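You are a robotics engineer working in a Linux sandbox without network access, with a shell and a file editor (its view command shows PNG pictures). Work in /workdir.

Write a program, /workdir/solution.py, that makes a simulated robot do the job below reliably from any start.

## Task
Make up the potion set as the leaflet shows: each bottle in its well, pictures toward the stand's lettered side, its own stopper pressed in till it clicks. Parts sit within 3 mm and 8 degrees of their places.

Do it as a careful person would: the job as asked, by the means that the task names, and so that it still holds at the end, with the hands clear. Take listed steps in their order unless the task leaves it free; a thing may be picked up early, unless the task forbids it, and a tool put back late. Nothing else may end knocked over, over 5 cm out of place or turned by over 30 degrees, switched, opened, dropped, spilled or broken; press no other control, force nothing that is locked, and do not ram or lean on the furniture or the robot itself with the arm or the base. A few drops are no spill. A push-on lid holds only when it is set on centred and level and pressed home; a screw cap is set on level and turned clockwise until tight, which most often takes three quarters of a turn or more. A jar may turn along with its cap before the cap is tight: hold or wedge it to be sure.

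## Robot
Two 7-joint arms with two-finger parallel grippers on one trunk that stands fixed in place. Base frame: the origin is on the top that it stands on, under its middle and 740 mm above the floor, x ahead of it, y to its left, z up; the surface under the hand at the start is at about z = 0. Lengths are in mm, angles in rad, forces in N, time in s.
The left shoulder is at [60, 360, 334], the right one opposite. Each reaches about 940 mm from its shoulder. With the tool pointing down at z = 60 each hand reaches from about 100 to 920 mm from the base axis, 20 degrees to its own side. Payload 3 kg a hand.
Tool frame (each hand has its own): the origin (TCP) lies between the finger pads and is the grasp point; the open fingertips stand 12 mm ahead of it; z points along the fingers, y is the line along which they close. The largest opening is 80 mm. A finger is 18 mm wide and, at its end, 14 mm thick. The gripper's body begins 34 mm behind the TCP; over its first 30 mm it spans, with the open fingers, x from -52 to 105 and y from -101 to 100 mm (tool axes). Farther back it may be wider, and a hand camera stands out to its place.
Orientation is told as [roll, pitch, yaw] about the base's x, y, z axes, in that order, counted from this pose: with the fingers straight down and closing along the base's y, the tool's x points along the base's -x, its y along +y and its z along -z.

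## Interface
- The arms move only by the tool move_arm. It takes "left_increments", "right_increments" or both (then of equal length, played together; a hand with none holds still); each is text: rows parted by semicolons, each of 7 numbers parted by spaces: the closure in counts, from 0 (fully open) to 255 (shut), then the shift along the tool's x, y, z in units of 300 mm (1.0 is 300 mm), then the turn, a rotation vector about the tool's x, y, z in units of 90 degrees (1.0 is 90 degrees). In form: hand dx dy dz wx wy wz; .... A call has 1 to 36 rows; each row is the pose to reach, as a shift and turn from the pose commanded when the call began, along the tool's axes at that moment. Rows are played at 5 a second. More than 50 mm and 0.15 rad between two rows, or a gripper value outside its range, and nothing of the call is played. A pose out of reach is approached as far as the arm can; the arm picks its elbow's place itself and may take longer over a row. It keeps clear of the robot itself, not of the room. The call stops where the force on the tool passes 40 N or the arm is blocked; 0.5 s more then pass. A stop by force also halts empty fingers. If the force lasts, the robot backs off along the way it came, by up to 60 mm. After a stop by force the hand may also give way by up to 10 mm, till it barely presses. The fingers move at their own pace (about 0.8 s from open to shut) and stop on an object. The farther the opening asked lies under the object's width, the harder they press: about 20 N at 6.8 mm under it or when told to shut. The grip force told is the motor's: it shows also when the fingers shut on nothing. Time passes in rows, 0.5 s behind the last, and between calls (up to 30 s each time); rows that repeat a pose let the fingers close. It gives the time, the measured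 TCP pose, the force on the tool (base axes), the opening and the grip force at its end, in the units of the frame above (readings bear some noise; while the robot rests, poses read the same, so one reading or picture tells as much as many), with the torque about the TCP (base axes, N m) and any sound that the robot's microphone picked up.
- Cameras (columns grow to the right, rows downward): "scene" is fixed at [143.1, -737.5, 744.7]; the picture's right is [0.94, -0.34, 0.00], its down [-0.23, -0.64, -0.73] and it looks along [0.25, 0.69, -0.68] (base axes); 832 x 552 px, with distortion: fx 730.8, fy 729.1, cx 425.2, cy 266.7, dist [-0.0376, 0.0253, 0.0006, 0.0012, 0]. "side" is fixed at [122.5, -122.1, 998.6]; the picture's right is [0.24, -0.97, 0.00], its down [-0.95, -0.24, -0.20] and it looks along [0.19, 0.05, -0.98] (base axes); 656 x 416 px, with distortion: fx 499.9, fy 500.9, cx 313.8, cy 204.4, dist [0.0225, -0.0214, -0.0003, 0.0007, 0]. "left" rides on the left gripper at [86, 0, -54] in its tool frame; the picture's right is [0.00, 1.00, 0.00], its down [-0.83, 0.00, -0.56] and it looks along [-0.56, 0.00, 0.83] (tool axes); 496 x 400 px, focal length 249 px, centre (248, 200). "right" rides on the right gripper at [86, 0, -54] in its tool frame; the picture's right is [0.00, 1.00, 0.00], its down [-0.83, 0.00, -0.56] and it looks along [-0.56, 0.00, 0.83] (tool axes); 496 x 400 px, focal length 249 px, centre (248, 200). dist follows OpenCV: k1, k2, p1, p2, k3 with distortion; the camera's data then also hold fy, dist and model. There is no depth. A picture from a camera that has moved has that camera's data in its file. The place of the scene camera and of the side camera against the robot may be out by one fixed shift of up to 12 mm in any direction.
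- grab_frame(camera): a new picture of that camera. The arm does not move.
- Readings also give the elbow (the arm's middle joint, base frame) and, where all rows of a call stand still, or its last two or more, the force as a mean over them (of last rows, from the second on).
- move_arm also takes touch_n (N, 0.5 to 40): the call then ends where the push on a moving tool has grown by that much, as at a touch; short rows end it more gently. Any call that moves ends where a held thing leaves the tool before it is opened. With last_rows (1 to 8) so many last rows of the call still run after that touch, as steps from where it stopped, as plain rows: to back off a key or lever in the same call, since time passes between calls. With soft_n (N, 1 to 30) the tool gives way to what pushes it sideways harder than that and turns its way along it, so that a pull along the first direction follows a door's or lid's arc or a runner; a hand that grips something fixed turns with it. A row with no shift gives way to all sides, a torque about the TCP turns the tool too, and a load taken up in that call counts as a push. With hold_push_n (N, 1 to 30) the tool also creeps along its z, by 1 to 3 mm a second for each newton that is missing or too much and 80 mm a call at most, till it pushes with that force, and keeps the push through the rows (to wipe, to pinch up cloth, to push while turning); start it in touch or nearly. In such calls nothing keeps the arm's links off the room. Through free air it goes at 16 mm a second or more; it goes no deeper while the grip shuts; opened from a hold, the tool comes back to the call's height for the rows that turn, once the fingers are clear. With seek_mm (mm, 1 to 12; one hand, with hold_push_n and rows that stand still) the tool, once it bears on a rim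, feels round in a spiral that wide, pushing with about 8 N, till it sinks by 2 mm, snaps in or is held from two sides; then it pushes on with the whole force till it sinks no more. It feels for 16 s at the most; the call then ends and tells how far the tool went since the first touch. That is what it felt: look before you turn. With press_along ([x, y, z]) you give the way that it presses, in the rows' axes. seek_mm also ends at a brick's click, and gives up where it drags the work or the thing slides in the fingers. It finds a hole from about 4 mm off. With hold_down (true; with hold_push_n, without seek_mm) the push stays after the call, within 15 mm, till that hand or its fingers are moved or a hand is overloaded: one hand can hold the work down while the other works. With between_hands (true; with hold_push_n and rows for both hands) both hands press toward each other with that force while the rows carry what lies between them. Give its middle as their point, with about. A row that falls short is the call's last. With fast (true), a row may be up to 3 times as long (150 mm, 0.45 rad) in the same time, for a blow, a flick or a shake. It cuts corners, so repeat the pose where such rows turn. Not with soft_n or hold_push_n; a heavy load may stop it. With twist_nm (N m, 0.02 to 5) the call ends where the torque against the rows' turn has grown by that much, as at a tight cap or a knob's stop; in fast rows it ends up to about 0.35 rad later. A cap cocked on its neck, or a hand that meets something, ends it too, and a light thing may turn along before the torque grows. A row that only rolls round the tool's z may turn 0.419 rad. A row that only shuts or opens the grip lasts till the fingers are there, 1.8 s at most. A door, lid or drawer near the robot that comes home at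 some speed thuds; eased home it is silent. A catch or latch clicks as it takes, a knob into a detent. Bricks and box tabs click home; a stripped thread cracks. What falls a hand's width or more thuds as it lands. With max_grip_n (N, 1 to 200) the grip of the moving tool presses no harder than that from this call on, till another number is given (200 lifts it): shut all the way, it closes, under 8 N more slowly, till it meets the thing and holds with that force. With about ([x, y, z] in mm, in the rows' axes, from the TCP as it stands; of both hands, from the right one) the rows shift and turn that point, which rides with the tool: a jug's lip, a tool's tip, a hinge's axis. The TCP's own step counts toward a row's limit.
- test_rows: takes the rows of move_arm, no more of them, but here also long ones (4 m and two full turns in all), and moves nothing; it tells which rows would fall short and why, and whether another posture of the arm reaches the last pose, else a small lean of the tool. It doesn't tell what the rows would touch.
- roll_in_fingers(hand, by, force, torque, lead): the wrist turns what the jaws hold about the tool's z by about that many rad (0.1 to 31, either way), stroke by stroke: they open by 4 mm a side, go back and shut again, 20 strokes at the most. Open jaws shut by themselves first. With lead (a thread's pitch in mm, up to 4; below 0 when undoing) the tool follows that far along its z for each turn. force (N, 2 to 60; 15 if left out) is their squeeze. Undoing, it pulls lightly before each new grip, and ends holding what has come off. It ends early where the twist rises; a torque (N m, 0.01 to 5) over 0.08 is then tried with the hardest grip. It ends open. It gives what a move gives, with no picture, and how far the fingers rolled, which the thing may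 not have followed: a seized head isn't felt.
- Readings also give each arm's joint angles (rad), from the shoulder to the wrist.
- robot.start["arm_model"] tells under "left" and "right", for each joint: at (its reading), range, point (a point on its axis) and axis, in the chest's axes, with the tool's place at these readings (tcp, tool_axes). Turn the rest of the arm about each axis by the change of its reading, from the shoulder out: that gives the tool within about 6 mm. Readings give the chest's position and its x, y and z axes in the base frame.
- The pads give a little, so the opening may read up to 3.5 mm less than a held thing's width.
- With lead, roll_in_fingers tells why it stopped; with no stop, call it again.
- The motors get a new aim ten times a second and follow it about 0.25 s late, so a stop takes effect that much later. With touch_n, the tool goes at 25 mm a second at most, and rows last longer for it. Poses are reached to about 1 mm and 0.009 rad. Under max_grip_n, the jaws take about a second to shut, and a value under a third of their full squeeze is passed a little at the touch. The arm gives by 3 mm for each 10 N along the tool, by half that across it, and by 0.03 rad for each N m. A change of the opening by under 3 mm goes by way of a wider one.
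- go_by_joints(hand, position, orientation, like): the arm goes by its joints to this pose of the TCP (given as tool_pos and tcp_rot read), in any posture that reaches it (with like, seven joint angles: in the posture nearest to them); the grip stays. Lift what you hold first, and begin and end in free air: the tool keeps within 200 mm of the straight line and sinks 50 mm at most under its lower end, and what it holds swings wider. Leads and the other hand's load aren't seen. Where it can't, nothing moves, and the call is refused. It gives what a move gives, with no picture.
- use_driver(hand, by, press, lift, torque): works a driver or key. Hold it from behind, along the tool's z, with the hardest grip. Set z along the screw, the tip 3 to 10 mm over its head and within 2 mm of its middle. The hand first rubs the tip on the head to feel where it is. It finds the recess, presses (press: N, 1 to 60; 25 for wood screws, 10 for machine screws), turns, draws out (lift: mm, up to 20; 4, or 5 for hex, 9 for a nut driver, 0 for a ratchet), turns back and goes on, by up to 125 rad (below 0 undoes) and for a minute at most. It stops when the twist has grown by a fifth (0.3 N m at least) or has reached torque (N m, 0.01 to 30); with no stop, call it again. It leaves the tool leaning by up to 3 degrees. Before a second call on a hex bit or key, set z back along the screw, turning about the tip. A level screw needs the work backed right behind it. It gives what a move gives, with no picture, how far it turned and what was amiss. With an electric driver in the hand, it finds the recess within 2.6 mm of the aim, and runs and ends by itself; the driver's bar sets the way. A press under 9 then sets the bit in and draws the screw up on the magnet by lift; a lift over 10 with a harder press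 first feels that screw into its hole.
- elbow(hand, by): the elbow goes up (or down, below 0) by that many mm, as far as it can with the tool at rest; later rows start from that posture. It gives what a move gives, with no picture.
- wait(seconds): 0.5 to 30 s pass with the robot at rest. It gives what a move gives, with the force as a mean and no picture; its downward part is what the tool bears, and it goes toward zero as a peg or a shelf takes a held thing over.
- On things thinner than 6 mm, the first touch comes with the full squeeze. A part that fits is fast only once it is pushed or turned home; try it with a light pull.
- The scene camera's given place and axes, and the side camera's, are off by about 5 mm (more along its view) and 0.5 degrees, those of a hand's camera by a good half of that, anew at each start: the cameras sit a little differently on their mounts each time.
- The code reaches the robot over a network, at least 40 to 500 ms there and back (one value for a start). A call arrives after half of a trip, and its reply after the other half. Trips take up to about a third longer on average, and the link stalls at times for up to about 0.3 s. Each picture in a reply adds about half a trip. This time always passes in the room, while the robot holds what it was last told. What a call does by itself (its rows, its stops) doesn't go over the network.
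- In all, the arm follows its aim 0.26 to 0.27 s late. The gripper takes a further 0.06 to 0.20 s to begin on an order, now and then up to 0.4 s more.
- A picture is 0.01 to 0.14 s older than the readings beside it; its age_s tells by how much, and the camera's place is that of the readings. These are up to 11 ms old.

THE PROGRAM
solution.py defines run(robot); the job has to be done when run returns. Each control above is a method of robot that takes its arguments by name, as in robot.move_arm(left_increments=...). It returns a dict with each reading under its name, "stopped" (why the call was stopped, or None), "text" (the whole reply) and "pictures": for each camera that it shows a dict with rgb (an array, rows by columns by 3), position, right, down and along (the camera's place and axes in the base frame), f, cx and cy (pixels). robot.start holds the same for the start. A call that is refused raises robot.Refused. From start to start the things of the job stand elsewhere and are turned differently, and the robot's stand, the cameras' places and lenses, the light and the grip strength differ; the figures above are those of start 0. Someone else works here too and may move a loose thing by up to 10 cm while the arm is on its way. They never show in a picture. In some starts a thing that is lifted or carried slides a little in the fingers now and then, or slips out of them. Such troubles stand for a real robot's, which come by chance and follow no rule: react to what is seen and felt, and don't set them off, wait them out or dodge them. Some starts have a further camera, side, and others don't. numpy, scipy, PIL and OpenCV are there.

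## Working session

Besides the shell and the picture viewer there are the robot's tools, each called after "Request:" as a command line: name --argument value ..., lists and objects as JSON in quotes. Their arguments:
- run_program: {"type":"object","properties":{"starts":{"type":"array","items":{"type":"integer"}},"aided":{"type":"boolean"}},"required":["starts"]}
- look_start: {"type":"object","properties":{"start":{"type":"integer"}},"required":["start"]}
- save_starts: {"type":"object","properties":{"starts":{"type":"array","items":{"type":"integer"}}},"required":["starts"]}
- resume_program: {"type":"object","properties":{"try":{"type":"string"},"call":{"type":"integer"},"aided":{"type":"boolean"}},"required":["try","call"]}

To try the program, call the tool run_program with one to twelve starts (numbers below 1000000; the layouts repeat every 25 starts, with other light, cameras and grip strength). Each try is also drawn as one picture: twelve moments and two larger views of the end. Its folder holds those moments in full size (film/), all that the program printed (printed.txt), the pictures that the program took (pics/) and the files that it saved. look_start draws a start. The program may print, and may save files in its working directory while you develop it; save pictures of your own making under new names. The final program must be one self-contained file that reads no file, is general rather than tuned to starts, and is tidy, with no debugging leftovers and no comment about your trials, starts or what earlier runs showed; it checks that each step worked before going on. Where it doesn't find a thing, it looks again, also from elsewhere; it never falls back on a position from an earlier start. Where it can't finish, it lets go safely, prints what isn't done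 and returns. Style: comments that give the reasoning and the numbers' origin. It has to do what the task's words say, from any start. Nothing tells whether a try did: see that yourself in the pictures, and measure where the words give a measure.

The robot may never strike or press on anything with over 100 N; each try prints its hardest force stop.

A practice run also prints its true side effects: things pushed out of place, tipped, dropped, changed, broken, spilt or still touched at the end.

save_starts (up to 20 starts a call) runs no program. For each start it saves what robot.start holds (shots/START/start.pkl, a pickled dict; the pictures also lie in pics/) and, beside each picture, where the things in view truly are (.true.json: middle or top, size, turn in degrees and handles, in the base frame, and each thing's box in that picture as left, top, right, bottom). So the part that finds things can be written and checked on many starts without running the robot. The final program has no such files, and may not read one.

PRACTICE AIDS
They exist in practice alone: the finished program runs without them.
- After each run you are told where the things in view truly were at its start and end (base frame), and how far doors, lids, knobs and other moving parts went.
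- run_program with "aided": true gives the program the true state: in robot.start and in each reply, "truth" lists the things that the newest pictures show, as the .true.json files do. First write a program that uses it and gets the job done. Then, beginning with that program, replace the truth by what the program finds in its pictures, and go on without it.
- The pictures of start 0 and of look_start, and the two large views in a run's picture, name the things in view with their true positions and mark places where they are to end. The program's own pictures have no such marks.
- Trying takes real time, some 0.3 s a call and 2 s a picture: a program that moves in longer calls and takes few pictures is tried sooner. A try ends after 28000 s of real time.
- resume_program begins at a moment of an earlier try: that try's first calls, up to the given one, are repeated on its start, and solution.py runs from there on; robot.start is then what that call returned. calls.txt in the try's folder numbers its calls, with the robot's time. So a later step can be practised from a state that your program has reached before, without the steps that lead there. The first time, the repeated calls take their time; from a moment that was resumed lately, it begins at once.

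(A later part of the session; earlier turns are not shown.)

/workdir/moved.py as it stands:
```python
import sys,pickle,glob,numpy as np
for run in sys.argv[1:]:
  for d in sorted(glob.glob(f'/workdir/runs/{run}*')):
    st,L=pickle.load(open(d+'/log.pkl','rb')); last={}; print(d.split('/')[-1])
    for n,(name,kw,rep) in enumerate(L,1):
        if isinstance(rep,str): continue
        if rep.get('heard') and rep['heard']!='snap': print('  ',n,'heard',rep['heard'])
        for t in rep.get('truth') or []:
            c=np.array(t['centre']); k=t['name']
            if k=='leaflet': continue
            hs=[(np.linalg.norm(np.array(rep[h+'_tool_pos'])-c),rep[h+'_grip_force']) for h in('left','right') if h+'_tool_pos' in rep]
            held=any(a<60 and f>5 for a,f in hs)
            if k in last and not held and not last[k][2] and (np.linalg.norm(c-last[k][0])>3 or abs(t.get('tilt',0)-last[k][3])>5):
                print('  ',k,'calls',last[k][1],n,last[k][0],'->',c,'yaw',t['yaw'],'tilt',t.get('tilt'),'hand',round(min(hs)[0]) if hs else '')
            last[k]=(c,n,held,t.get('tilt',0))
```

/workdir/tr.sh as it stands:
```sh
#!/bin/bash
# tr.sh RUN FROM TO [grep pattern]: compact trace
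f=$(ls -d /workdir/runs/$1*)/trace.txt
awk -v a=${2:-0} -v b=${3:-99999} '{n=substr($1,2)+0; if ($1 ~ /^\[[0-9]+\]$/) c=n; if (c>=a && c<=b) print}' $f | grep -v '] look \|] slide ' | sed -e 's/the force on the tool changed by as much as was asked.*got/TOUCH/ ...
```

```bash
cd /workdir; ls runs | grep 027; ls runs/027_start203 2>/dev/null; free -g; df -h . | tail -1; python3 moved.py 027_start201; W=200 ./tr.sh 027_start201 0 600 'bring|approach|SETB|>> survey' | head -70
```

```text
027_start200
027_start201
027_start202
027_start203
027_start209
027_start214
027_start215
027_start216
027_start217
027_start218
027_start221
027_start223
pics
printed.txt
solution.py
               total        used        free      shared  buff/cache   available
Mem:               3           0           3           0           0           3
Swap:              0           0           0
/dev/vda        252G  5.3G   76G   7% /
027_start201
   potion stand calls 303 304 [ 268. -316.   10.] -> [ 255. -336.   10.] yaw -41.0 tilt 0 hand 112
   round potion bottle calls 303 304 [ 244. -303.   39.] -> [ 235. -318.   39.] yaw -41.0 tilt 0 hand 120
   six-sided potion bottle calls 303 304 [ 194. -276.   39.] -> [ 193. -280.   39.] yaw -40.0 tilt 0 hand 172
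   oval potion bottle calls 303 304 [ 293. -329.   39.] -> [ 276. -355.   39.] yaw -41.0 tilt 0 hand 77
   toadstool stopper calls 444 445 [279. 136.  39.] -> [ 279. -140.   12.] yaw 163.0 tilt 81 hand 104
[6] >> survey
[86] == bring six-sided bottle {'aside': False}
[114] approach six-sided bottle right cost 6.8 final False width 32 height 41 lean -10 goal [ 340. -160. 0.] yaw -120.0 tilt 0.0
[140] == bring six-sided bottle {'aside': False}
[153] approach six-sided bottle left cost 1.4 final True width 32 height 41 lean -20 goal [ 193.14 -277.26 4. ] yaw -27.8 tilt 0.0
[180] == bring round bottle {'aside': False}
[183] approach round bottle left cost 7.9 final False width 32 height 41 lean -30 goal [ 330. -170. 0.] yaw 60.0 tilt 0.0
[209] == bring round bottle {'aside': False}
[220] approach round bottle left cost 1.8 final True width 32 height 41 lean -20 goal [ 242.81 -303.35 4. ] yaw -28.3 tilt 0.0
[250] == bring oval bottle {'aside': False}
[257] approach oval bottle left cost 3.7 final True width 25 height 41 lean -10 goal [ 292.02 -329.12 4. ] yaw -28.4 tilt 0.0
[284] == bring square bottle {'aside': False}
[291] approach square bottle left cost 2.9 final True width 30 height 41 lean 0 goal [ 341.47 -355.89 4. ] yaw -28.2 tilt 0.0
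[311] SETBACK the square bottle met nothing where it should sit
[322] >> survey
[368] == bring square bottle {'aside': False}
[371] approach square bottle right cost 4.6 final True width 30 height 41 lean 30 goal [ 317.41 -392.87 4. ] yaw -41.8 tilt 0.0
[398] == bring crystal stopper {'aside': False}
[407] approach crystal stopper left cost 5.0 final True width 20 height 16 lean -20 goal [ 192.74 -280.32 65. ] yaw 48.9 tilt 0.0
[429] == bring toadstool stopper {'aside': False}
[432] approach toadstool stopper left cost 2.1 final True width 26 height 30 lean -20 goal [ 234.35 -318.71 65. ] yaw 33.1 tilt 0.0
[445] SETBACK the toadstool stopper slipped from the fingers
[446] >> survey
[492] == bring toadstool stopper {'aside': False}
[511] approach toadstool stopper right cost 7.8 final True width 26 height 30 lean -60 goal [ 234.28 -318.24 65. ] yaw -146.7 tilt 0.0
[533] == bring eyeball stopper {'aside': False}
[542] approach eyeball stopper left cost 1.8 final True width 23 height 24 lean -10 goal [ 275.62 -354.92 65. ] yaw 3.1 tilt 0.0
[564] == bring pumpkin stopper {'aside': False}
[567] approach pumpkin stopper left cost 2.4 final True width 25 height 26 lean -10 goal [ 316.56 -391.61 65. ] yaw 3.1 tilt 0.0
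```

```bash
cd /workdir; cat runs/027_start203/printed.txt; ls runs/027_start203/pics | wc -l; for s in 200 215 218 221 223; do ls runs/027_start$s/pics | wc -l; done; ls runs/027_start202/pics | wc -l;  W=260 ./tr.sh 027_start201 296 322 '.'
```

```text
40
114
118
70
40
40
216
[296] fit_part square bottle [313.41 -40.47 -0. ] yaw 151.1 tilt 0.0 support 0.67
[297] move left 4 T t 710.3 [312.8, -40.5, 44.9] [0.002, -0.002, -0.506] F [0.3, 0.5, 0.5] w 39.6 0.1 
[298] fit_part square bottle [313.57 -40.63 -0. ] yaw 151.1 tilt 0.0 support 0.62
[299] move left 2 {} t 712.8 [312.9, -40.6, 45.0] [-0.003, -0.002, -0.506] F [1.2, -0.1, 0.2] w 29.4 25.5 
[300] move left 3 {} t 714.5 [312.7, -40.7, 64.7] [-0.003, -0.002, -0.506] F [0.0, 0.0, -0.3] w 29.4 25.0 
[301] in_hand belief [-0.46 0. 44.86] yaw -0.0 tilt 180.0 TRUE-belief mid(base) [0.17 0.64 0.13] {'yaw': 151.0, 'tilt': 0} moved 0.0
[301] >> place square bottle 
[304] move left 31 {} t 724.4 [342.4, -356.2, 77.1] [-0.003, -0.003, 2.649] F [0.4, 0.6, 0.0] w 19.1 24.9 
[304] >> insert square bottle 
[305] in_hand belief [ 3.73 -1.5 71.08] yaw -1.9 tilt 176.7 TRUE-belief mid(base) [ 3.39 -1.81 2.48] {'yaw': -24.0, 'tilt': 1} moved 26.6
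[305] fit_stand 1 views [ 267.45 -316.17 0. ] yaw -28.2 tilt 0.0 agree 0 of 2
[306] move left 6 T t 727.9 [341.8, -354.9, 101.4] [0.024, -0.05, 2.616] F [-0.6, 0.1, 0.4] w 19.1 25.1 
[307] in_hand belief [ 3.73 -1.5 71.08] yaw -1.9 tilt 176.7 TRUE-belief mid(base) [ 2.81 -1.53 3.01] {'yaw': -26.0, 'tilt': 3} moved 0.0
[307] fit_stand 1 views [ 267.45 -316.17 0. ] yaw -28.2 tilt 0.0 agree 0 of 13
[307] likeness 0.24
[308] move left 2 T t 731.2 [342.4, -356.4, 96.4] [0.023, -0.057, 2.614] F [-0.2, 0.3, -0.1] w 19.1 25.7 
[309] in_hand belief [ 3.73 -1.5 71.08] yaw -1.9 tilt 176.7 TRUE-belief mid(base) [ 3.38 -1.58 2.9 ] {'yaw': -26.0, 'tilt': 4} moved 0.0
[309] fit_stand 1 views [ 267.45 -316.17 0. ] yaw -28.2 tilt 0.0 agree 0 of 10
[310] move left 1 T t 733.3 [342.1, -356.3, 94.0] [0.023, -0.057, 2.616] F [-0.2, 0.1, 0.0] w 19.1 25.1 
[311] move left 16 T t 737.5 [341.7, -354.5, 70.0] [0.023, -0.057, 2.616] F [0.2, -0.2, 0.0] w 19.1 24.8 
[311] SETBACK the square bottle met nothing where it should sit
[311] >> back_off
[311] >> place square bottle 
[314] move left 36 {} t 748.1 [313.7, -41.8, 91.4] [0.024, -0.056, -0.541] F [0.0, -0.2, -0.3] w 19.1 24.9 
[316] move left 2 {} t 750.0 [313.7, -40.3, 85.2] [0.025, -0.056, -0.539] F [0.3, -0.4, 0.6] w 19.1 25.1 
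[316] >> set_down square bottle 
[317] in_hand belief [ 3.73 -1.5 71.08] yaw -1.9 tilt 176.7 TRUE-belief mid(base) [-2.87 1.91 2.48] {'yaw': 153.0, 'tilt': 3} moved 0.0
[318] move left 3 T t 753.2 [313.8, -40.2, 76.3] [0.016, -0.054, -0.539] F [-0.4, 0.2, 0.5] w 19.1 24.9 
[319] move left 7 T t 755.7 [314.1, -39.5, 69.2] [0.016, -0.054, -0.539] F [0.5, 0.1, -0.1] w 19.1 25.2 ["stopped in row 7 (left hand): TOUCH"]
[320] move left 2 {} t 757.5 [314.2, -39.6, 69.2] [0.018, -0.045, -0.54] F [-0.1, -0.3, 0.3] w 40.1 0.2 
[321] move left 6 {} t 759.7 [313.5, -38.9, 124.2] [0.018, -0.045, -0.54] F [-0.5, 0.5, 0.0] w 40.1 0.0 
[322] move left 1 {} t 760.9 [313.0, -39.8, 130.2] [0.018, -0.045, -0.54] F [-0.9, 0.4, 0.2] w 40.1 0.0 
[322] >> survey
```

```bash
cd /workdir; cat src/a_shapes.py src/b_view.py
```

```text
"""Make up the potion set: four bottles into their wells, then a stopper into each.

Everything is measured with the two hand cameras, whose poses the robot gives to
0.1 mm.  Lengths are in mm, angles in rad, forces in N; a pose is a 4 x 4 matrix.
"""
import re
from contextlib import suppress
from copy import copy
from dataclasses import dataclass, field, replace
from functools import lru_cache
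from itertools import combinations, product
from operator import itemgetter

import cv2
import numpy as np
from scipy import ndimage
from scipy.optimize import least_squares
from scipy.spatial import cKDTree
from scipy.spatial.transform import Rotation

TURN = 2 * np.pi
YAWS = np.arange(12) * TURN / 12
UP = np.array([0.0, 0.0, 1.0])
rad = np.radians
score_of = itemgetter(0)  # for pairs of a score and what it is for


# ------------------------------------------------------------------ geometry

def frame(axes=np.eye(3), origin=(0, 0, 0)):
    pose = np.eye(4)
    pose[:3, :3], pose[:3, 3] = axes, origin
    return pose


def shift(x, y, z):
    return frame(origin=(x, y, z))


def spin(axis, angle):
    return frame(Rotation.from_euler(axis, angle).as_matrix())


def nudge(six):
    """The pose of a shift (first three numbers) and a rotation vector (last three)."""
    return frame(Rotation.from_rotvec(six[3:]).as_matrix(), six[:3])


def turn_between(a, b):
    """Rotation vector from pose a to pose b, in a's axes."""
    return Rotation.from_matrix(a[:3, :3].T @ b[:3, :3]).as_rotvec()


def inverse(pose):
    return frame(pose[:3, :3].T, -pose[:3, :3].T @ pose[:3, 3])


def apply(pose, points):
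    return np.asarray(points, float) @ pose[:3, :3].T + pose[:3, 3]


def apply_each(poses, points):
    return points @ poses[:, :3, :3].transpose(0, 2, 1) + poses[:, None, :3, 3]


def length(vectors):
    return np.linalg.norm(vectors, axis=-1)


def unit(vectors):
    return vectors / np.maximum(length(vectors), 1e-9)[..., None]


def wrap(angle):
    return (angle + np.pi) % TURN - np.pi


def heading(vector):
    return np.arctan2(vector[1], vector[0])


def tilt_of(pose):
    return np.arccos(np.clip(pose[2, 2], -1, 1))


def lattice(*ranges):
    """All points of a grid, given as one array of values for each coordinate."""
    return np.stack(np.meshgrid(*ranges, indexing='ij'), -1).reshape(-1, len(ranges))


# -------------------------------------------------------------------- shapes
# The sizes of the set's parts, as measured in close pictures and between the jaws.
# A part's frame has its origin under the middle of its foot; a bottle's picture
# and the stand's letters both face -y, so a seated bottle has the stand's axes.

def polygon(corners, rx=1.0, ry=None, first=0.0):
    angles = first + np.arange(corners) * TURN / corners
    return np.c_[rx * np.cos(angles), (ry or rx) * np.sin(angles)]


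CIRCLE = polygon(24)


@dataclass(eq=False)
class Piece:
    """A convex piece: a cross-section, scaled at a few heights."""
    colour: str
    section: np.ndarray
    profile: list

    def __post_init__(self):
        self.corners = np.vstack([self.ring(z) for z, _ in self.profile])

    def ring(self, z):
        scale = np.interp(z, *zip(*self.profile))
        return np.c_[self.section * scale, np.full(len(self.section), z)]


@dataclass(eq=False)
class Kind:
    name: str
    colour: str
    pieces: list
    mark: float        # height of the middle of the coloured body or head
    flats: tuple = ()  # directions in which a bottle has faces for the pads
    rests: tuple = ()  # tilts at which it can lie on the table

    def __post_init__(self):
        self.corners = np.vstack([piece.corners for piece in self.pieces])
        self.height = self.corners[:, 2].max()
        self.is_bottle = self.height > 60
        self.turns = bool(self.flats) or self.colour == 'cyan'  # whether its outline shows a turn about its axis
        self.signs = ('green', 'cork') if self.colour == 'white' else (self.colour,)  # what tells it from the table
        self.skin = np.vstack([piece.ring(z)[::max(1, len(piece.section) // 12)] for piece in self.pieces
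                               for z in np.r_[piece.profile[0][0]:piece.profile[-1][0]:7, piece.profile[-1][0]]])


def bottle(name, colour, section, flats):
    return Kind(name + ' bottle', colour,
                [Piece(colour, section, [(0, 0.88), (1.9, 1), (47.5, 1), (51, 0.94), (54.5, 0.8)]),
                 Piece(colour, CIRCLE, [(54, 8.9), (67, 8.9)]),
                 Piece(colour, CIRCLE, [(67, 10.25), (70.1, 10.25)])],
                25, tuple(rad(flats)), (rad(90),))


def stopper(name, colour, head, mark, rests):
    return Kind(name + ' stopper', colour,
                [Piece('cork', CIRCLE, [(0, 4.5), (2, 6.3), (9, 6.3)]),
                 Piece('cork', CIRCLE, [(9.4, 10.2), (17.3, 10.2), (18.3, 9.2)])] + head,
                mark, rests=tuple(rad(rests)))


# In the order of the leaflet's steps, which is also that of the wells.
BOTTLES = [bottle('six-sided', 'orange', polygon(6, 18.5), range(30, 360, 60)),
           bottle('round', 'green', polygon(32, 16), ()),
           bottle('oval', 'red', polygon(32, 19, 12.5), (90, 270)),
           bottle('square', 'purple', polygon(4, 15 * 2 ** 0.5, first=TURN / 8), range(0, 360, 90))]
STOPPERS = [
    stopper('crystal', 'cyan', [Piece('cyan', polygon(6), [(18.3, 7.5), (36, 10.3), (49.3, 0.3)])], 31, (94,)),
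    stopper('toadstool', 'red',
            [Piece('white', CIRCLE, [(18.3, 5.5), (27.9, 4.5)]),
             Piece('red', CIRCLE, [(27.9, 12.9), (30.8, 13), (36, 9.2), (38.3, 5.5), (39.5, 1)])], 30, (82, 135)),
    stopper('eyeball', 'white',
            [Piece('white', CIRCLE, [(28.4 - 11.5 * np.cos(a), 11.5 * np.sin(a)) for a in np.linspace(0.5, 2.5, 10)]),
             Piece('green', CIRCLE, [(37.7, 6), (39.4, 3.3), (40, 1)])], 28.4, (88,)),
    stopper('pumpkin', 'orange',
            [Piece('orange', CIRCLE, [(18.3, 9), (19, 11.2), (22, 12.1), (26, 12.4), (30, 12.3), (33.5, 10.5), (35, 4)]),
             Piece('stem', polygon(8), [(35, 1.8), (42, 1.8)])], 26, (80, 134))]
KINDS = BOTTLES + STOPPERS
PARTNER = dict(zip(STOPPERS, BOTTLES))  # the bottle that the leaflet shows under each stopper

STAND_TOP, WELL_DEPTH, PLUG_LENGTH = 20.0, 16.0, 9.0
STAND_OUTLINE = np.array([(-114, -22), (-70, -33), (114, -24), (114, 24), (-70, 33), (-114, 22)], float)
WELLS = [shift(x, 0, 4) for x in (-84, -28, 28, 84)]  # a seated bottle in the stand's frame
SEAT = shift(0, 0, 61)                                # a seated stopper in its bottle's frame


def sunk(kind):
    """What shows of a seated part: a bottle stands 16 mm deep in its well, and a stopper's plug is hidden."""
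    body = kind.pieces[0]
    shown = [replace(body, profile=[(STAND_TOP - 4.5, 1)] + body.profile[2:])] if kind.is_bottle else []
    return replace(kind, pieces=shown + kind.pieces[1:])


SUNK = {kind: sunk(kind) for kind in KINDS}

# The post between the arms has a flat bracket, here in slices, which reaches out over the table.
BRACKET = [lattice([x, x + 24], [-26, 26], [88, 106]) for x in range(-120, 72, 24)]


# ------------------------------------------------------------------ pictures

# The hand camera in the tool frame, as its pictures' data give it.
HAND_CAMERA = frame(np.array([[0, -0.8268, -0.5625], [1, 0, 0], [0, -0.5625, 0.8268]]), (86.3, 0, -53.8))

# Hue (degrees), its spread and the least saturation of each material, once the
# table is balanced to grey.  Gloss and shade change the saturation, hardly the hue.
HUES = {'orange': (22, 8, 0.52), 'red': (0, 12, 0.38), 'green': (108, 28, 0.3), 'purple': (268, 28, 0.2),
        'cyan': (175, 22, 0.29), 'cork': (31, 8, 0.46), 'stem': (70, 45, 0.4), 'gold': (38, 12, 0.25),
        'wood': (35, 9, 0.26), 'blue': (195, 18, 0.12)}


def ramp(value, zero, one):
    return np.clip((value - zero) / (one - zero), 0, 1)


def hue_step(a, b):
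    return (b - a + 180) % 360 - 180


@dataclass
class Camera:
    """What is learnt about one hand camera: how it sits on its mount, and its colour cast."""
    mount: np.ndarray = field(default_factory=lambda: np.zeros(6))
    grey: np.ndarray = field(default_factory=lambda: np.full(3, 170.0))
    calibrated: bool = False


class View:
    """One picture of a hand camera."""

    def __init__(self, camera, picture, opening):
        self.camera = camera
        self.raw = np.asarray(picture['rgb'])
        self.focal = picture['f']
        self.centre = np.array([picture['cx'], picture['cy']]) - 0.5  # as an array index
        axes = Rotation.from_matrix(np.array([picture['right'], picture['down'], picture['along']]).T)
        self.given = frame(axes.as_matrix(), picture['position'])
        self.tool = self.given @ inverse(HAND_CAMERA)
        self.layers = {}
        self.clear = np.ones(self.raw.shape[:2], np.uint8)
        self.clear[:2] = self.clear[-14:] = self.clear[:, :2] = self.clear[:, -2:] = 0
        for side in (-1, 1):
            finger = [(x * half, side * (opening / 2 + y), z) for x in (-1, 1)
                      for half, thick, z in ((9, 14, 12), (9, 15, -6), (11, 27, -22), (11, 27, -45))
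                      for y in (0, thick)]
            self.paint(self.clear, apply(self.tool, finger), 0, 3 if camera.calibrated else 9)
        for corners in BRACKET:
            self.paint(self.clear, corners, 0, 3)

    @property
    def pose(self):
        return self.given @ nudge(self.camera.mount)

    def depth(self, points):
        pose = self.pose
        return (points - pose[:3, 3]) @ pose[:3, 2]

    def project(self, points):
        local = apply(inverse(self.pose), points)
        return local[..., :2] / np.maximum(local[..., 2:], 1) * self.focal + self.centre

    def rays(self, pixels):
        local = np.c_[(pixels - self.centre) / self.focal, np.ones(len(pixels))]
        return unit(local) @ self.pose[:3, :3].T

    def paint(self, image, points, value, grow=0):
        """Fill the convex outline of these points, grown by so many pixels."""
        if self.depth(points).min() > 5:
            hull = cv2.convexHull(np.round(self.project(points).clip(-2000, 2000) * 8).astype(np.int32))
            cv2.fillConvexPoly(image, hull, value, shift=3)
            if grow:
                cv2.polylines(image, [hull], True, value, 2 * grow, shift=3)

    def free(self, hiders=()):
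        """The pixels that neither the fingers nor these convex bodies hide."""
        mask = self.clear.copy()
        for corners in hiders:
            self.paint(mask, corners, 0, 2)
        return mask

    def layer(self, name):
        """The balanced picture ('rgb', 'light'), or how well each pixel fits a material (0 to 1)."""
        if name not in self.layers:
            self.layers[name] = self.work_out(name).astype(np.float32)
        return self.layers[name]

    def work_out(self, name):
        if name == 'rgb':
            return cv2.GaussianBlur(self.raw / self.camera.grey, (0, 0), 0.6)
        rgb = self.layer('rgb')
        if name == 'light':
            return rgb.mean(2)
        if name == 'hue':
            return cv2.cvtColor(rgb, cv2.COLOR_RGB2HSV)[..., 0]
        if name == 'saturation':
            return np.ptp(rgb, axis=2) / (rgb.max(2) + 0.03)
        saturation = self.layer('saturation')
        if name in ('white', 'pale'):  # white that burns out in the picture has no colour cast to take off
            saturation = np.minimum(saturation, np.where(self.raw.max(2) > 225, np.ptp(self.raw, axis=2) / 255, 1))
        if name == 'white':  # no colour, and lighter than what lies round it
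            light = self.layer('light')
            around = cv2.medianBlur(np.uint8(np.clip(light * 150, 0, 255)), 41) / 150
            return ramp(saturation, 0.2, 0.12) * ramp(light / (around + 0.02), 1.0, 1.15)
        if name == 'pale':
            return ramp(saturation, 0.2, 0.12) * ramp(self.layer('light'), 0.25, 0.4)
        if name == 'whitish':  # on a bright mat, white is no lighter than what lies round it
            return 0.6 * self.layer('pale') + 0.4 * self.layer('white')
        if name == 'line':  # thin, golden and lighter than both its sides
            light = self.layer('light')
            ridge = cv2.morphologyEx(light, cv2.MORPH_TOPHAT, np.ones((7, 7), np.uint8)) / (light + 0.15)
            return cv2.dilate(ramp(ridge, 0.05, 0.3) * self.layer('gold'), np.ones((3, 3), np.uint8))
        hue, spread, least = HUES[name.split()[-1]]
        least *= 0.6 if name.startswith('tint') else 1
        off = np.abs(hue_step(hue, self.layer('hue')))
        return ramp(off, 1.35 * spread, 0.85 * spread) * ramp(saturation, 0.8 * least, 1.2 * least)


def sample(image, pixels):
    """The image's values at these places (any shape), and 0 outside it."""
    flat = pixels.reshape(-1, 2).clip(-9, 9999).astype(np.float32)
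    rows = np.resize(flat, (len(flat) // 1000 + 1, 1000, 2)) if len(flat) else np.zeros((1, 1, 2), np.float32)
    values = cv2.remap(image.astype(np.float32, copy=False), rows, None, cv2.INTER_LINEAR)
    return values.reshape((-1,) + image.shape[2:])[:len(flat)].reshape(pixels.shape[:-1] + image.shape[2:])


def vote(views, name, points, masks=None):
    """For each point, the mean fit to a material over the views that show its place, and their number."""
    total, seen = np.zeros(len(points)), np.zeros(len(points))
    for view, mask in zip(views, masks or [view.clear for view in views]):
        pixels = view.project(points)
        shown = sample(mask, pixels) > 0.5
        total += shown * sample(view.layer(name), pixels)
        seen += shown
    return total / np.maximum(seen, 1), seen


def balance(camera, views):
    """Take the bare table between the two arms, where it is lit, as this camera's grey."""
    table = lattice(np.arange(50, 155, 3), np.arange(-230, 230, 3), [0])
    colours = np.vstack([sample(view.raw, view.project(table))[sample(view.clear, view.project(table)) > 0.5]
                         for view in views])
    camera.grey = np.median(colours[colours.sum(1) >= np.median(colours.sum(1))], 0)
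    for view in views:
        view.layers.clear()


def peak(scores):
    """Where each row has its greatest value, between the samples, and that value."""
    index = 1 + scores[:, 1:-1].argmax(1)
    before, top, after = (scores[np.arange(len(scores)), index + k] for k in (-1, 0, 1))
    return index + np.clip(0.5 * (after - before) / np.maximum(2 * top - before - after, 1e-6), -0.5, 0.5), top


# ----------------------------------------------------------------- the stand

def well_rims():
    """Points on the middle of the gold line round each well, and a step of 1 mm across the line."""
    points, across = [], []
    for well, kind in zip(WELLS, BOTTLES):
        section = kind.pieces[0].section
        for a, b in zip(section, np.roll(section, -1, 0)):
            out = unit(np.array([b[1] - a[1], a[0] - b[0]]))
            for share in np.linspace(0.12, 0.88, int(length(b - a) / 3)) if length(b - a) > 9 else [0.5]:
                # The line is 2.1 mm wide and begins 0.8 mm outside the bottle.
                points.append([*(a + share * (b - a) + 1.9 * out + well[:2, 3]), STAND_TOP])
                across.append([*out, 0])
    return np.array(points), np.array(across)


RIM_POINTS, RIM_ACROSS = well_rims()
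STAND_CORNERS = np.vstack([np.c_[STAND_OUTLINE, np.full(6, z)] for z in (0, STAND_TOP)])


def find_rims(view, mask, stand, reach):
    """Look for the gold lines within reach (mm) of where they should be.

    Gives the number of points that could be seen, and for those found their
    index, their place in the picture and the picture's direction across the line.
    """
    points, across = apply(stand, RIM_POINTS), RIM_ACROSS @ stand[:3, :3].T
    pixels = view.project(points)
    along = unit(view.project(points + 0.1 * np.cross(across, UP)) - pixels)
    normal = np.c_[along[:, 1], -along[:, 0]]
    scale = np.abs(((view.project(points + across) - pixels) * normal).sum(1))
    index = np.flatnonzero((sample(mask, pixels) > 0.9) & (scale > 0.45) & (view.depth(points) > 30))
    pixels, normal, scale = pixels[index, None], normal[index, None], scale[index, None, None]
    steps = np.linspace(-1, 1, 41)[:, None] * np.maximum(reach * scale, 1.5)
    places = pixels + steps * normal
    light = view.layer('light')

    def lightness(offset):
        return sample(light, places + offset * normal)

    # Gold has black on both sides; the light is level where both its edges have been passed equally far.
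    middle, half = lightness(0), 1.07 * scale
    sides = np.maximum(lightness(-half - 1.7), lightness(half + 1.7))
    ridge = (lightness(-half / 2) + middle + lightness(half / 2)) / 3 - sides
    at, height = peak(ridge / (middle + 0.15) * ramp(sample(view.layer('gold'), places), -0.3, 0.5))
    found = pixels[:, 0] + (at[:, None] / 20 - 1) * steps[:, -1] * normal[:, 0]
    for _ in range(2):
        inner, outer = (sample(light, found + k * np.maximum(half[:, 0], 1) * normal[:, 0]) for k in (-1, 1))
        top = sample(light, found)
        low = [sample(light, found + k * (half[:, 0] + 2) * normal[:, 0]) for k in (-1, 1)]
        share = [(edge - foot) / np.maximum(top - foot, 0.02) for edge, foot in zip((inner, outer), low)]
        found += np.clip(share[1] - share[0], -0.5, 0.5)[:, None] * normal[:, 0]
    good = height > 0.12
    return len(index), index[good], found[good], normal[good, 0]


def fit_stand(views, stand, reaches=(5, 3, 1.5), hiders=(), calibrate=None):
    """Fit the stand's place to its gold lines; gives its pose and how many points agree and could be seen.

    With calibrate, that camera's seat on its mount is fitted too: seen from
    several sides, the lines only stay put if the seat is right.
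    """
    masks = [view.free(hiders) for view in views]
    agree = visible = 0
    for reach in reaches:
        sightings = [find_rims(view, mask, stand, reach) for view, mask in zip(views, masks)]
        visible = sum(s[0] for s in sightings)
        if sum(len(s[1]) for s in sightings) < 5:
            return stand, 0, visible

        def moved(x, start=stand):
            return start @ shift(x[0], x[1], 0) @ spin('z', x[2])

        def misses(x, sightings=sightings):
            if calibrate:
                calibrate.mount = x[3:].copy()
            gaps = [((view.project(apply(moved(x), RIM_POINTS[index])) - found) * normal).sum(1)
                    for view, (_, index, found, normal) in zip(views, sightings)]
            return np.concatenate(gaps + [x / sizes[:len(x)]])

        # A change by these sizes counts like one pixel, so what the lines leave open stays as it was.
        sizes = np.array([2, 2, 0.01, 10, 10, 10, 0.02, 0.02, 0.02])
        x = np.r_[0, 0, 0, calibrate.mount] if calibrate else np.zeros(3)
        x = least_squares(misses, x, loss='soft_l1', f_scale=0.3, x_scale=sizes[:len(x)], max_nfev=25).x
        gaps = misses(x)[:-len(x)]
        agree = np.sum(np.abs(gaps) < (0.7 if all(view.camera.calibrated for view in views) else 1.8))
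        stand = moved(x)
    return stand, agree, visible


def find_stand(views):
    """Search the whole table for the pattern of the four gold lines.  Gives a pose or None."""
    step = 2.5
    xs, ys = np.arange(40, 620, step), np.arange(-560, 360, step)
    plan = vote(views, 'line', lattice(xs, ys, [STAND_TOP]))[0].reshape(len(xs), len(ys)).astype(np.float32)
    guesses = []
    for yaw in np.arange(0, TURN, rad(3)):
        pattern = np.zeros((101, 101), np.float32)
        for offset, weight in ((0, 1), (-7, -0.5), (7, -0.5)):
            cells = np.round(apply(spin('z', yaw), RIM_POINTS + offset * RIM_ACROSS) / step).astype(int) + 50
            np.add.at(pattern, (cells[:, 0], cells[:, 1]), weight)
        score = cv2.filter2D(plan, -1, cv2.GaussianBlur(pattern, (0, 0), 0.7))
        i, j = np.unravel_index(score.argmax(), score.shape)
        guesses.append((score[i, j], xs[i], ys[j], yaw))
    # The pattern is nearly the same end for end, so both ways round are tried.
    fits = [fit_stand(views, shift(x, y, 0) @ spin('z', yaw + flip), (7, 4, 3))
            for _, x, y, yaw in sorted(guesses)[-3:] for flip in (0, np.pi)]
    stand, agree, visible = max(fits, key=lambda fit: fit[1])
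    return stand if agree > max(60, 0.35 * visible) else None
```

```bash
cd /workdir; cat src/c_parts.py src/d_room.py
```

```text
# ----------------------------------------------------------------- the parts

def layered(view, kind, pose):
    """The part's pieces from front to back, each with the corners of its outline."""
    eye = apply(inverse(pose), view.pose[:3, 3])[2]
    for piece in sorted(kind.pieces, key=lambda p: max(p.profile[0][0] - eye, eye - p.profile[-1][0])):
        pixels = view.project(apply(pose, piece.corners))
        hull = cv2.convexHull(pixels.astype(np.float32), returnPoints=False)[:, 0]
        yield piece, piece.corners[hull], pixels[hull]


def outline(view, kind, pose):
    """Points of the part on the edges that this view shows, their outward direction and their colour."""
    shapes = []
    for piece, corners, pixels in layered(view, kind, pose):
        sides = np.roll(pixels, -1, 0) - pixels
        shapes.append((piece, corners, pixels, length(sides), unit(np.c_[sides[:, 1], -sides[:, 0]])))
    points, normals, colours = [], [], []
    for i, (piece, corners, pixels, sides, outward) in enumerate(shapes):
        ends = np.r_[0, np.cumsum(sides)]
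        marks = np.arange(1, ends[-1], max(2, ends[-1] / 150))
        side = np.searchsorted(ends, marks) - 1
        share = ((marks - ends[side]) / sides[side])[:, None]
        on_edge = corners[side] * (1 - share) + np.roll(corners, -1, 0)[side] * share
        places = view.project(apply(pose, on_edge))
        keep = np.ones(len(marks), bool)
        for j, (other, _, others, _, out) in enumerate(shapes):
            if j < i or (j > i and other.colour == piece.colour):
                keep &= ((places[:, None] - others) * out).sum(2).max(1) > 1.5
        points.append(on_edge[keep])
        normals.append(outward[side[keep]])
        colours += [piece.colour] * keep.sum()
    return np.vstack(points), np.vstack(normals), np.array(colours)


def find_edges(view, mask, kind, pose, reach):
    """Look for the part's edges within reach (mm) of its outline.

    An edge is a step in the picture where the piece's own colour ends.  Gives
    points of the part, the edges' places and directions, and a weight from 0 to 1.
    """
    points, normals, colours = outline(view, kind, pose)
    pixels = view.project(apply(pose, points))
    span = max(2.0, reach * view.focal / max(view.depth(apply(pose, points)).mean(), 30))
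    shown = np.all([sample(mask, pixels + k * normals) > 0.9 for k in (-2, 0, 2)], 0)
    points, normals, colours, pixels = points[shown], normals[shown], colours[shown], pixels[shown]
    steps = np.arange(-np.ceil(span) - 3, np.ceil(span) + 3.1, 0.5)
    places = pixels[:, None] + steps[:, None] * normals[:, None]
    rgb = sample(view.layer('rgb'), places)
    own = np.zeros(places.shape[:2])
    for colour in set(colours):
        own[colours == colour] = sample(view.layer(colour), places[colours == colour])
    inside = np.max([own[:, k:k - 12] for k in (0, 2, 4)], 0)
    outside = (own[:, 10:-2] + own[:, 12:]) / 2
    step = length(rgb[:, 8:-4] - rgb[:, 4:-8]) / (length(rgb[:, 6:-6]) + 0.3) ** 0.5
    prior = np.exp(-0.3 * (steps[6:-6] / span) ** 2) * sample(mask, places[:, 6:-6])
    # White has no hue to tell it from the table, so there the step itself counts for more.
    agreement = np.clip(inside - 0.7 * outside, 0, 1) + np.where(colours == 'white', 0.5, 0.1)[:, None]
    at, _ = peak(step * agreement * prior)
    rows, near = np.arange(len(at)), np.round(at).astype(int)
    weight = ramp(step[rows, near], 0.02, 0.12) * np.clip(agreement[rows, near], 0, 1)
    # The colour only chooses the step.  Its place is where the light, which is
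    # about the square of a pixel's value, changes fastest: blur leaves that in place.
    change = length(rgb[:, 8:-4] ** 2 - rgb[:, 4:-8] ** 2)
    at, _ = peak(change * (np.abs(np.arange(step.shape[1]) - near[:, None]) <= 3))
    return points, pixels + (steps[6] + at / 2)[:, None] * normals, normals, weight


def fit_part(views, kind, prior, slack, about=None, reaches=(5, 2.5, 1, 1), hiders=(), held=False):
    """Fit a part's pose to its edges; gives the pose and the share of its outline that agrees.

    slack tells how far the pose may stray from the prior along and round the
    axes of `about` (the part's own, if none).  A held part is given in the tool frame.
    """
    about = prior if about is None else about
    slack = np.array(slack, float)
    masks = [view.free(in_front(view, hiders, (view.tool @ prior if held else prior)[:3, 3])) for view in views]
    x, support = np.zeros(6), 0.0

    def posed(x, view=None):
        pose = about @ nudge(x * slack) @ inverse(about) @ prior
        return view.tool @ pose if held and view else pose

    for reach in reaches:
        edges = [(view, *find_edges(view, mask, kind, posed(x, view), reach)) for view, mask in zip(views, masks)
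                 if view.depth(apply(posed(x, view), kind.corners)).min() > 12]
        weight = np.concatenate([np.zeros(0)] + [edge[4] for edge in edges])
        if weight.sum() < 6:
            return posed(x), 0.0

        def misses(x, edges=edges):
            return np.concatenate([((view.project(apply(posed(x, view), points)) - found) * normals).sum(1)
                                   for view, points, found, normals, _ in edges])

        gaps = misses(x)
        slopes = np.array([(misses(x + 0.01 * e) - gaps) / 0.01 for e in np.eye(6)]).T
        change = np.zeros(6)
        for tolerance in np.geomspace(max(reach, 1), max(reach / 4, 0.5), 6):
            # Neighbouring edge points err alike, so each counts as if it were good to 1.5 pixels only.
            w = weight / (1 + ((gaps + slopes @ change) / tolerance) ** 2) ** 1.5 / 1.5 ** 2
            change = -np.linalg.solve(slopes.T * w @ slopes + np.eye(6), slopes.T * w @ gaps + x)
        x = x + change
        support = np.mean(np.minimum(2 * weight, 1) * (np.abs(gaps + slopes @ change) < 1))
    return posed(x), support


def in_front(view, bodies, point):
    """Those convex bodies that lie nearer to the camera than the point."""
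    eye = view.pose[:3, 3]
    return [body for body in bodies if length(body.mean(0)[:2] - eye[:2]) < length(point[:2] - eye[:2]) + 5]


def bodies_of(kind, pose):
    return [apply(pose, piece.corners) for piece in kind.pieces]


def likeness(views, masks, kind, pose):
    """How well the part, put there, explains the colours: they should fill its outline and end at it."""
    tally = {piece.colour: np.zeros(2) for piece in kind.pieces}
    spill = weight = 0.0
    for view, mask in zip(views, masks):
        corners = apply(pose, kind.corners)
        if view.depth(corners).min() < 30:
            continue
        pixels = view.project(corners)
        low = np.maximum(pixels.min(0).astype(int) - 6, 0)
        high = np.minimum(pixels.max(0).astype(int) + 8, mask.shape[::-1])
        if np.any(high - low < 8):
            continue
        window = np.s_[low[1]:high[1], low[0]:high[0]]
        drawn = np.zeros(mask[window].shape, np.uint8)
        pieces = list(layered(view, kind, pose))[::-1]
        for number, (_, _, hull) in enumerate(pieces, 1):
            cv2.fillConvexPoly(drawn, np.round((hull - low) * 8).astype(np.int32), number, shift=3)
        shown = mask[window] > 0
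        inside = (drawn > 0) & shown
        border = (cv2.dilate(drawn, np.ones((11, 11), np.uint8)) > 0) & (drawn == 0) & shown
        if inside.sum() > 20 and border.any():
            share = inside.sum() / np.count_nonzero(drawn)
            for number, (piece, _, _) in enumerate(pieces, 1):
                fits = view.layer(piece.colour.replace('white', 'whitish'))[window][(drawn == number) & shown]
                tally[piece.colour] += share / inside.sum() * np.array([fits.sum(), fits.size])
            spill += share * sum(view.layer(colour)[window][border].mean() for colour in kind.signs)
            weight += share
    if weight == 0:
        return 0.0
    # Each colour has to be there: a small piece such as the iris counts for more than its area.
    filled, area = np.array([row for row in tally.values() if row[1] > 0]).T
    filled = np.exp(np.average(np.log(filled / area + 0.05), weights=area ** 0.5)) - 0.05
    return (filled * weight - 1.3 * spill) / (weight + 0.2)


def resting(kind, tilt, yaw, roll, place):
    """The pose of the part at rest on the table, with its coloured middle over this place."""
    pose = spin('z', yaw) @ spin('y', tilt) @ spin('z', roll)
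    middle = apply(pose, [0, 0, kind.mark])
    return shift(place[0] - middle[0], place[1] - middle[1], -apply(pose, kind.corners)[:, 2].min()) @ pose


def refit(views, kind, pose, hiders=(), reaches=(5, 2.5, 1, 1)):
    """Fit a part that rests somewhere.

    It can slide and turn, in a well only by its play.  A fallen one may also
    be propped up or rolled over, but one picture can't tell that.
    """
    if tilt_of(pose) < 1e-3:
        play = 1 if kind in SUNK.values() else 8
        slack = (play, play, 1e-3, 1e-6, 1e-6, 0.035 * play if kind.turns else 1e-6)
        return fit_part(views, kind, pose, slack, None, reaches, hiders)
    middle = apply(pose, [0, 0, kind.mark])
    if len(views) > 1:
        ahead, slack = pose[:3, 2], (6, 6, 1, 0.1 if kind.flats else 1e-6, 0.04, 0.2)
    else:
        # From less than 30 degrees above, an error of 1 mm in the part's height would pass for 2 mm or more of distance.
        ahead = unit(middle - views[0].pose[:3, 3])
        slack = (6, 6, 1e-3, 1e-6, 1e-6, 0.2) if ahead[2] < -0.5 else (1e-3, 6, 1, 1e-6, 1e-6, 0.2)
    return fit_part(views, kind, pose, slack, shift(*middle) @ spin('z', heading(ahead)), reaches, hiders)


def climb(views, masks, kind, pose, freedoms):
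    """Shift and turn a rough guess, in ever smaller steps, for as long as its likeness grows.

    freedoms are among along, across, up, roll, pitch and yaw (0 to 5).
    """
    best = likeness(views, masks, kind, pose)
    for step in kind.height * np.array([0.2, 0.1, 0.05]):
        for _ in range(3):
            before = best
            for freedom in freedoms:
                about = frame(origin=apply(pose, [0, 0, kind.mark])) @ spin('z', heading(pose[:, 2]))
                six = np.eye(6)[freedom] * (step if freedom < 3 else 2 * step / kind.height)
                tries = [about @ nudge(sign * six) @ inverse(about) @ pose for sign in (-1, 1)]
                best, pose = max([(best, pose)] + [(likeness(views, masks, kind, p), p) for p in tries], key=score_of)
            if best == before:
                break
    return pose


def search_part(views, kind, known=(), near=None, within=None, last=None):
    """Look for one part, standing or lying.  Gives its pose and likeness, or None and 0.

    known are the convex bodies of parts already found, whose pixels are spoken for; within
    tells for an array of places whether the part can be there; last is where it was seen before.
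    """
    masks = [view.free(known) for view in views]
    xs, ys = np.arange(-60, 640, 4.0), np.arange(-500, 440, 4.0)
    if near is not None:
        xs, ys = xs[np.abs(xs - near[0]) < 130], ys[np.abs(ys - near[1]) < 130]
    places = lattice(xs, ys)
    guesses = {False: [], True: []}
    for fallen in guesses:
        # The white eyeball is told by its iris or, on its side, by its cork.
        colour, heights = kind.colour, [12] if fallen else [10, 30, 50, 65] if kind.is_bottle else [kind.mark]
        if colour == 'white':
            colour, heights = ('cork', [10]) if fallen else ('green', [38])
        votes = [vote(views, colour, np.c_[places, np.full(len(places), z)], masks) for z in heights]
        plan = np.mean([share * seen / (seen + 0.3) for share, seen in votes], 0)
        plan = (plan if within is None else plan * within(places)).reshape(len(xs), len(ys))
        plan = ndimage.gaussian_filter(plan, 1.0) - ndimage.gaussian_filter(plan, 7.0)
        tops = np.flatnonzero((plan == ndimage.maximum_filter(plan, 7)) & (plan > 0.08))
        for place in places[tops[np.argsort(-plan.flat[tops])[:5]]]:
            if not fallen:
                poses = [resting(kind, 0, yaw, 0, place) for yaw in (rad([0, 45, 90, 135]) if kind.flats else [0])]
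            else:
                poses = [resting(kind, tilt, yaw, -kind.flats[0] if kind.flats else 0,
                                 place + ahead * np.array([np.cos(yaw), np.sin(yaw)]))
                         for tilt, yaw, ahead in product(kind.rests, YAWS, (14, 22) if kind.colour == 'white' else [0])]
            scored = sorted(((likeness(views, masks, kind, pose), pose) for pose in poses), key=score_of, reverse=True)
            guesses[fallen] += scored[:3 if fallen else 2]
    standing, lying = ([pose for _, pose in sorted(some, key=score_of, reverse=True)[:4]] for some in guesses.values())
    # The middle of a lying part's colour is ill defined, so those guesses are too rough for its edges.
    poses = standing + [climb(views, masks, kind, pose, (0, 1, 5)) for pose in lying]
    if last is not None and apply(last, kind.corners)[:, 2].min() < 2:
        poses.append(last)
    return best_of(views, masks, kind, [refit(views, kind, pose, known, (9, 6, 3, 2)) for pose in poses])


def best_of(views, masks, kind, fits):
    """Of some fitted poses, each with its support, the one that the colours bear out best, and its score."""
    scored = [(pose, likeness(views, masks, kind, pose) * (0.6 + 0.4 * support)) for pose, support in fits]
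    return max(scored + [(None, 0.0)], key=lambda pair: pair[1])


def search_propped(views, kind, known, near):
    """Look for a part at any height and slant: it may have dropped onto the stand, into a well or against the rack.

    This takes close pictures from several sides.  Gives its pose and likeness, or None and 0.
    """
    masks = [view.free(known) for view in views]
    ranges = [near[0] + np.arange(-110, 111, 5), near[1] + np.arange(-110, 111, 5), np.arange(0, 111, 5)]
    points, guesses = lattice(*ranges), []
    slants = [np.eye(4)] + [spin('z', yaw) @ spin('y', tilt) @ spin('z', -kind.flats[0] if kind.flats else 0)
                            for tilt in rad([30, 60, 90, 120, 150]) for yaw in YAWS]
    head = ('green', 38) if kind.colour == 'white' else (kind.colour, kind.mark)
    for colour, height in [head] + [('cork', 13)] * (not kind.is_bottle):
        share, seen = vote(views, colour, points, masks)
        space = (share * seen / (seen + 1)).reshape([len(values) for values in ranges])
        space = ndimage.gaussian_filter(space, 1.3) - ndimage.gaussian_filter(space, 5.0)
        tops = np.flatnonzero((space == ndimage.maximum_filter(space, 5)) & (space > 0.08))
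        for point in points[tops[np.argsort(-space.flat[tops])[:3]]]:
            poses = [shift(*point) @ slant @ shift(0, 0, -height) for slant in slants]
            scored = sorted(((likeness(views, masks, kind, pose), pose) for pose in poses), key=score_of, reverse=True)
            guesses += scored[:3]
    fits = []
    for _, start in sorted(guesses, key=score_of, reverse=True)[:4]:
        start = climb(views, masks, kind, start, (0, 1, 2, 4, 5))
        for roll in rad([0, 45, 90, 135] if kind.flats else [0]):
            pose = start @ spin('z', roll)
            pose, support = fit_part(views, kind, pose, (10, 10, 10, 0.3, 0.3, 0.3 if kind.turns else 1e-6),
                                     pose @ shift(0, 0, kind.mark), (10, 7, 4, 2, 1), known)
            if tilt_of(pose) < 0.1:  # then it stands on something level
                foot = apply(pose, [0, 0, kind.mark]) - kind.mark * UP
                pose = shift(*foot) @ spin('z', heading(pose[:, 0]))
            # Nothing sinks into the table, a bottle does not come to rest on its neck, and one picture has no depth.
            possible = apply(pose, kind.corners)[:, 2].min() > -2 and not (kind.is_bottle and tilt_of(pose) > rad(130))
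            if possible and vote(views, kind.colour, apply(pose, [[0, 0, kind.mark]]), masks)[1][0] > 1:
                fits.append((pose, support))
    return best_of(views, masks, kind, fits)


def search_well(views, kind, known, well):
    """Look for a bottle in its own well, which hides its foot: seated, or jammed at a slant.

    Gives its pose and likeness.
    """
    shape = SUNK[kind]
    fits = [refit(views, shape, well, known)]
    for yaw in YAWS[::3]:
        start = well @ shift(0, 0, WELL_DEPTH) @ spin('z', yaw) @ spin('y', 0.3) @ spin('z', -yaw) @ shift(0, 0, -8)
        pose, support = fit_part(views, shape, start, (3, 3, 3, 0.15, 0.15, 1e-6), hiders=known)
        if tilt_of(pose) > 0.15:
            fits.append((pose, support - 0.3))  # with more freedom a fit always gets a little better
    return best_of(views, [view.free(known) for view in views], shape, fits)


def label_evidence(views, kind, pose, hiders=()):
    """For each turn of the bottle about its axis that leaves its shape as it is: is the picture on -y then?

    Gives the turns, the evidence (above 0 for, below 0 against) and how well that side was seen.
    The label is cream, 17 mm wide (20 on the oval) and reaches from 21.5 to 44 mm.
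    """
    turns = np.array(kind.flats) + TURN / 4 if kind.flats else np.arange(0, TURN, rad(1))
    front = kind.pieces[0].section[kind.pieces[0].section[:, 1] < 1e-6]
    front = front[np.argsort(front[:, 0])]
    edge = 10 if kind.colour == 'red' else 8.5
    label = lattice(np.linspace(2, 2 * edge - 2, 7) - edge, np.linspace(24, 41.5, 6))
    around = lattice(np.linspace(-6, 6, 5), [12, 17, 47])
    if not kind.flats:  # the round one can be turned anyhow, so the label's sides are needed too
        label = np.vstack([label] + 2 * [lattice([-edge + 0.6, edge - 0.6], np.linspace(24, 41.5, 6))])
        around = np.vstack([around] + [lattice([-edge - k, edge + k], np.linspace(24, 41.5, 6)) for k in (0.6, 1.5, 3)])
    x, z = np.vstack([label, around]).T
    patch = np.c_[x, np.interp(x, *front.T), z]
    poses = np.array([pose @ spin('z', turn) for turn in turns])
    points = apply_each(poses, patch)
    evidence, seen = np.zeros(len(turns)), np.zeros(len(turns))
    for view in views:
        middle = points[:, :len(label)].mean(1)
        depth = view.depth(middle)
        if depth.min() < 30:
            continue
        pixels = view.project(points)
        shown = sample(view.free(in_front(view, hiders, pose[:3, 3])), pixels) > 0.9
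        facing = -(unit(view.pose[:3, 3] - middle) * poses[:, :3, 1]).sum(1)
        # Gloss thins the bottle's colour out but keeps its hue, which the label has not.
        own = sample(view.layer('tint ' + kind.colour), pixels)
        if kind.colour == 'orange':
            # Cream is only 10 degrees yellower than orange, so there the hue is compared with the bottle's own.
            hue = hue_step(HUES['orange'][0], sample(view.layer('hue'), pixels))
            bare = (shown & (facing > 0.25)[:, None] & (own > 0.5))[:, len(label):]
            own = own * ramp(hue - (np.median(hue[:, len(label):][bare]) if bare.any() else 0), 7, 3)
        on, off = ((own * shown)[:, part].sum(1) / np.maximum(shown[:, part].sum(1), 1)
                   for part in (np.s_[:len(label)], np.s_[len(label):]))
        weight = ramp(facing, 0.25, 0.6) * ramp(shown.mean(1), 0.5, 0.9) * ramp(depth, 600, 200) * ramp(off, 0.2, 0.6)
        evidence += weight * (1 - 2 * np.minimum(on / np.maximum(off, 0.05), 1))
        seen += weight
    return turns, evidence, seen


# ---------------------------------------------------- what else is on the table

LEAFLET_SLOPE = rad(63)  # a leaflet leans back on its own foot, and is 265 mm high


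def find_leaflets(views):
    """The leaflets, from their print seen in two pictures.  Each is (x at y = 0, dx / dy, least y, greatest y)."""
    sift, matcher, points = cv2.SIFT_create(1500), cv2.BFMatcher(), [np.zeros((0, 3))]
    marks = [sift.detectAndCompute(cv2.cvtColor(view.raw, cv2.COLOR_RGB2GRAY), view.clear) for view in views]
    sights = [(view, *mark) for view, mark in zip(views, marks) if len(mark[0]) > 1]
    for (a, keys_a, codes_a), (b, keys_b, codes_b) in combinations(sights, 2):
        pairs = [m for m, n in matcher.knnMatch(codes_a, codes_b, k=2) if m.distance < 0.8 * n.distance]
        base = b.pose[:3, 3] - a.pose[:3, 3]
        if not pairs or length(base) < 80:
            continue
        ray_a = a.rays(np.array([keys_a[m.queryIdx].pt for m in pairs]))
        ray_b = b.rays(np.array([keys_b[m.trainIdx].pt for m in pairs]))
        square = np.cross(ray_a, ray_b)
        reach = (np.cross(base, ray_b) * square).sum(1) / np.maximum(length(square) ** 2, 1e-6)
        meet = (np.abs(unit(square) @ base) < 6) & (length(square) > 0.15) & (reach > 0)
        points.append(a.pose[:3, 3] + ray_a[meet] * reach[meet, None])
    points = np.vstack(points)
    points = points[(points[:, 2] > 25) & (points[:, 2] < 280) & (points[:, 0] > 400) & (points[:, 0] < 850)]
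    foot, y = points[:, 0] - points[:, 2] / np.tan(LEAFLET_SLOPE), points[:, 1]
    leaflets, taken = [], []
    while len(y) >= 12 and len(leaflets) < 3:
        # A sheet is 420 mm wide: try one about each point, at each likely slant.
        on = max(((np.abs(foot - foot[i] - slant * (y - y[i])) < 6) & (np.abs(y - y[i]) < 220)
                  for i in range(0, len(y), 1 + len(y) // 150) for slant in np.arange(-0.3, 0.31, 0.03)), key=np.sum)
        if on.sum() < 12:
            break
        slant, x = np.polyfit(y[on], foot[on], 1) if np.ptp(y[on]) > 100 else (0, foot[on].min() - 10)
        low, high = np.percentile(y[on], [2, 98])
        # What was not seen of a sheet may lie to either side, but not in front of another sheet.
        spare = max(30, 420 - (high - low))
        leaflets.append((x, slant, max([low - spare] + [end for end in taken if end < low]),
                         min([high + spare] + [end for end in taken if end > high])))
        taken += [low, high]
        rest = (y < low - 30) | (y > high + 30)
        foot, y = foot[rest], y[rest]
    return leaflets


def leaflet_points(leaflets):
    sheets = [np.zeros((0, 3))]
    for x, slant, low, high in leaflets:
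        y, z = lattice(np.arange(low, high + 1, 9), np.arange(0, 270, 9)).T
        sheets.append(np.c_[x + slant * y + z / np.tan(LEAFLET_SLOPE), y, z])
    return np.vstack(sheets)


def before_leaflets(leaflets, places):
    x, y = places[:, 0], places[:, 1]
    return np.all([x > -1e9] + [(y < low) | (y > high) | (x < x0 + slant * y + 5)
                                for x0, slant, low, high in leaflets], 0)


def find_clutter(views, known, leaflets):
    """Points on the things that are not the job's: the wooden rack, and the other kit on its blue mat."""
    masks = [view.free(known) for view in views]
    xs, ys = np.arange(60, 620, 5.0), np.arange(-480, 560, 5.0)
    places = lattice(xs, ys)

    def level(z):
        return np.c_[places, np.full(len(places), z)]

    def solid(cells, size):
        cells = (cells & before_leaflets(leaflets, places)).reshape(len(xs), len(ys))
        return ndimage.binary_opening(cells, np.ones((size, size)))

    wood, seen = vote(views, 'wood', level(12), masks)
    points = [level(12)[solid((wood > 0.7) & (seen > 1), 3).ravel()]]
    patches, count = ndimage.label(solid(vote(views, 'blue', level(0), masks)[0] > 0.4, 2))
    if count:
        mat = np.zeros(patches.shape, np.uint8)
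        blue = patches == 1 + np.bincount(patches[patches > 0] - 1).argmax()
        cv2.fillConvexPoly(mat, cv2.convexHull(cv2.findNonZero(np.uint8(blue))), 1)
        # Something stands where the pictures show no blue.  The white ghost is
        # 96 mm high and 61 mm wide; the rest of that kit stays under 50 mm.
        blue, seen = vote(views, 'blue', level(2), masks)
        taken = solid(ndimage.binary_erosion(mat).ravel() & (seen > 0) & (blue < 0.45), 5)
        inward = ndimage.distance_transform_edt(taken).ravel()
        points += [level(z)[inward > cells] for z, cells in ((10, 0), (28, 1.5), (48, 3))]
        pale = np.mean([vote(views, 'pale', level(z), masks)[0] for z in (5, 25, 45, 65)], 0) ** 2 * (1 - blue)
        pale = ndimage.gaussian_filter(pale.reshape(taken.shape) * taken, 3.5)
        if pale.max() > 0.15:
            points += [np.c_[CIRCLE * radius + places[pale.argmax()], np.full(len(CIRCLE), z)] for z, radius in
                       ((10, 34), (25, 33), (40, 32), (55, 30), (70, 28), (82, 23), (92, 15), (100, 6))]
    return np.vstack(points)
```

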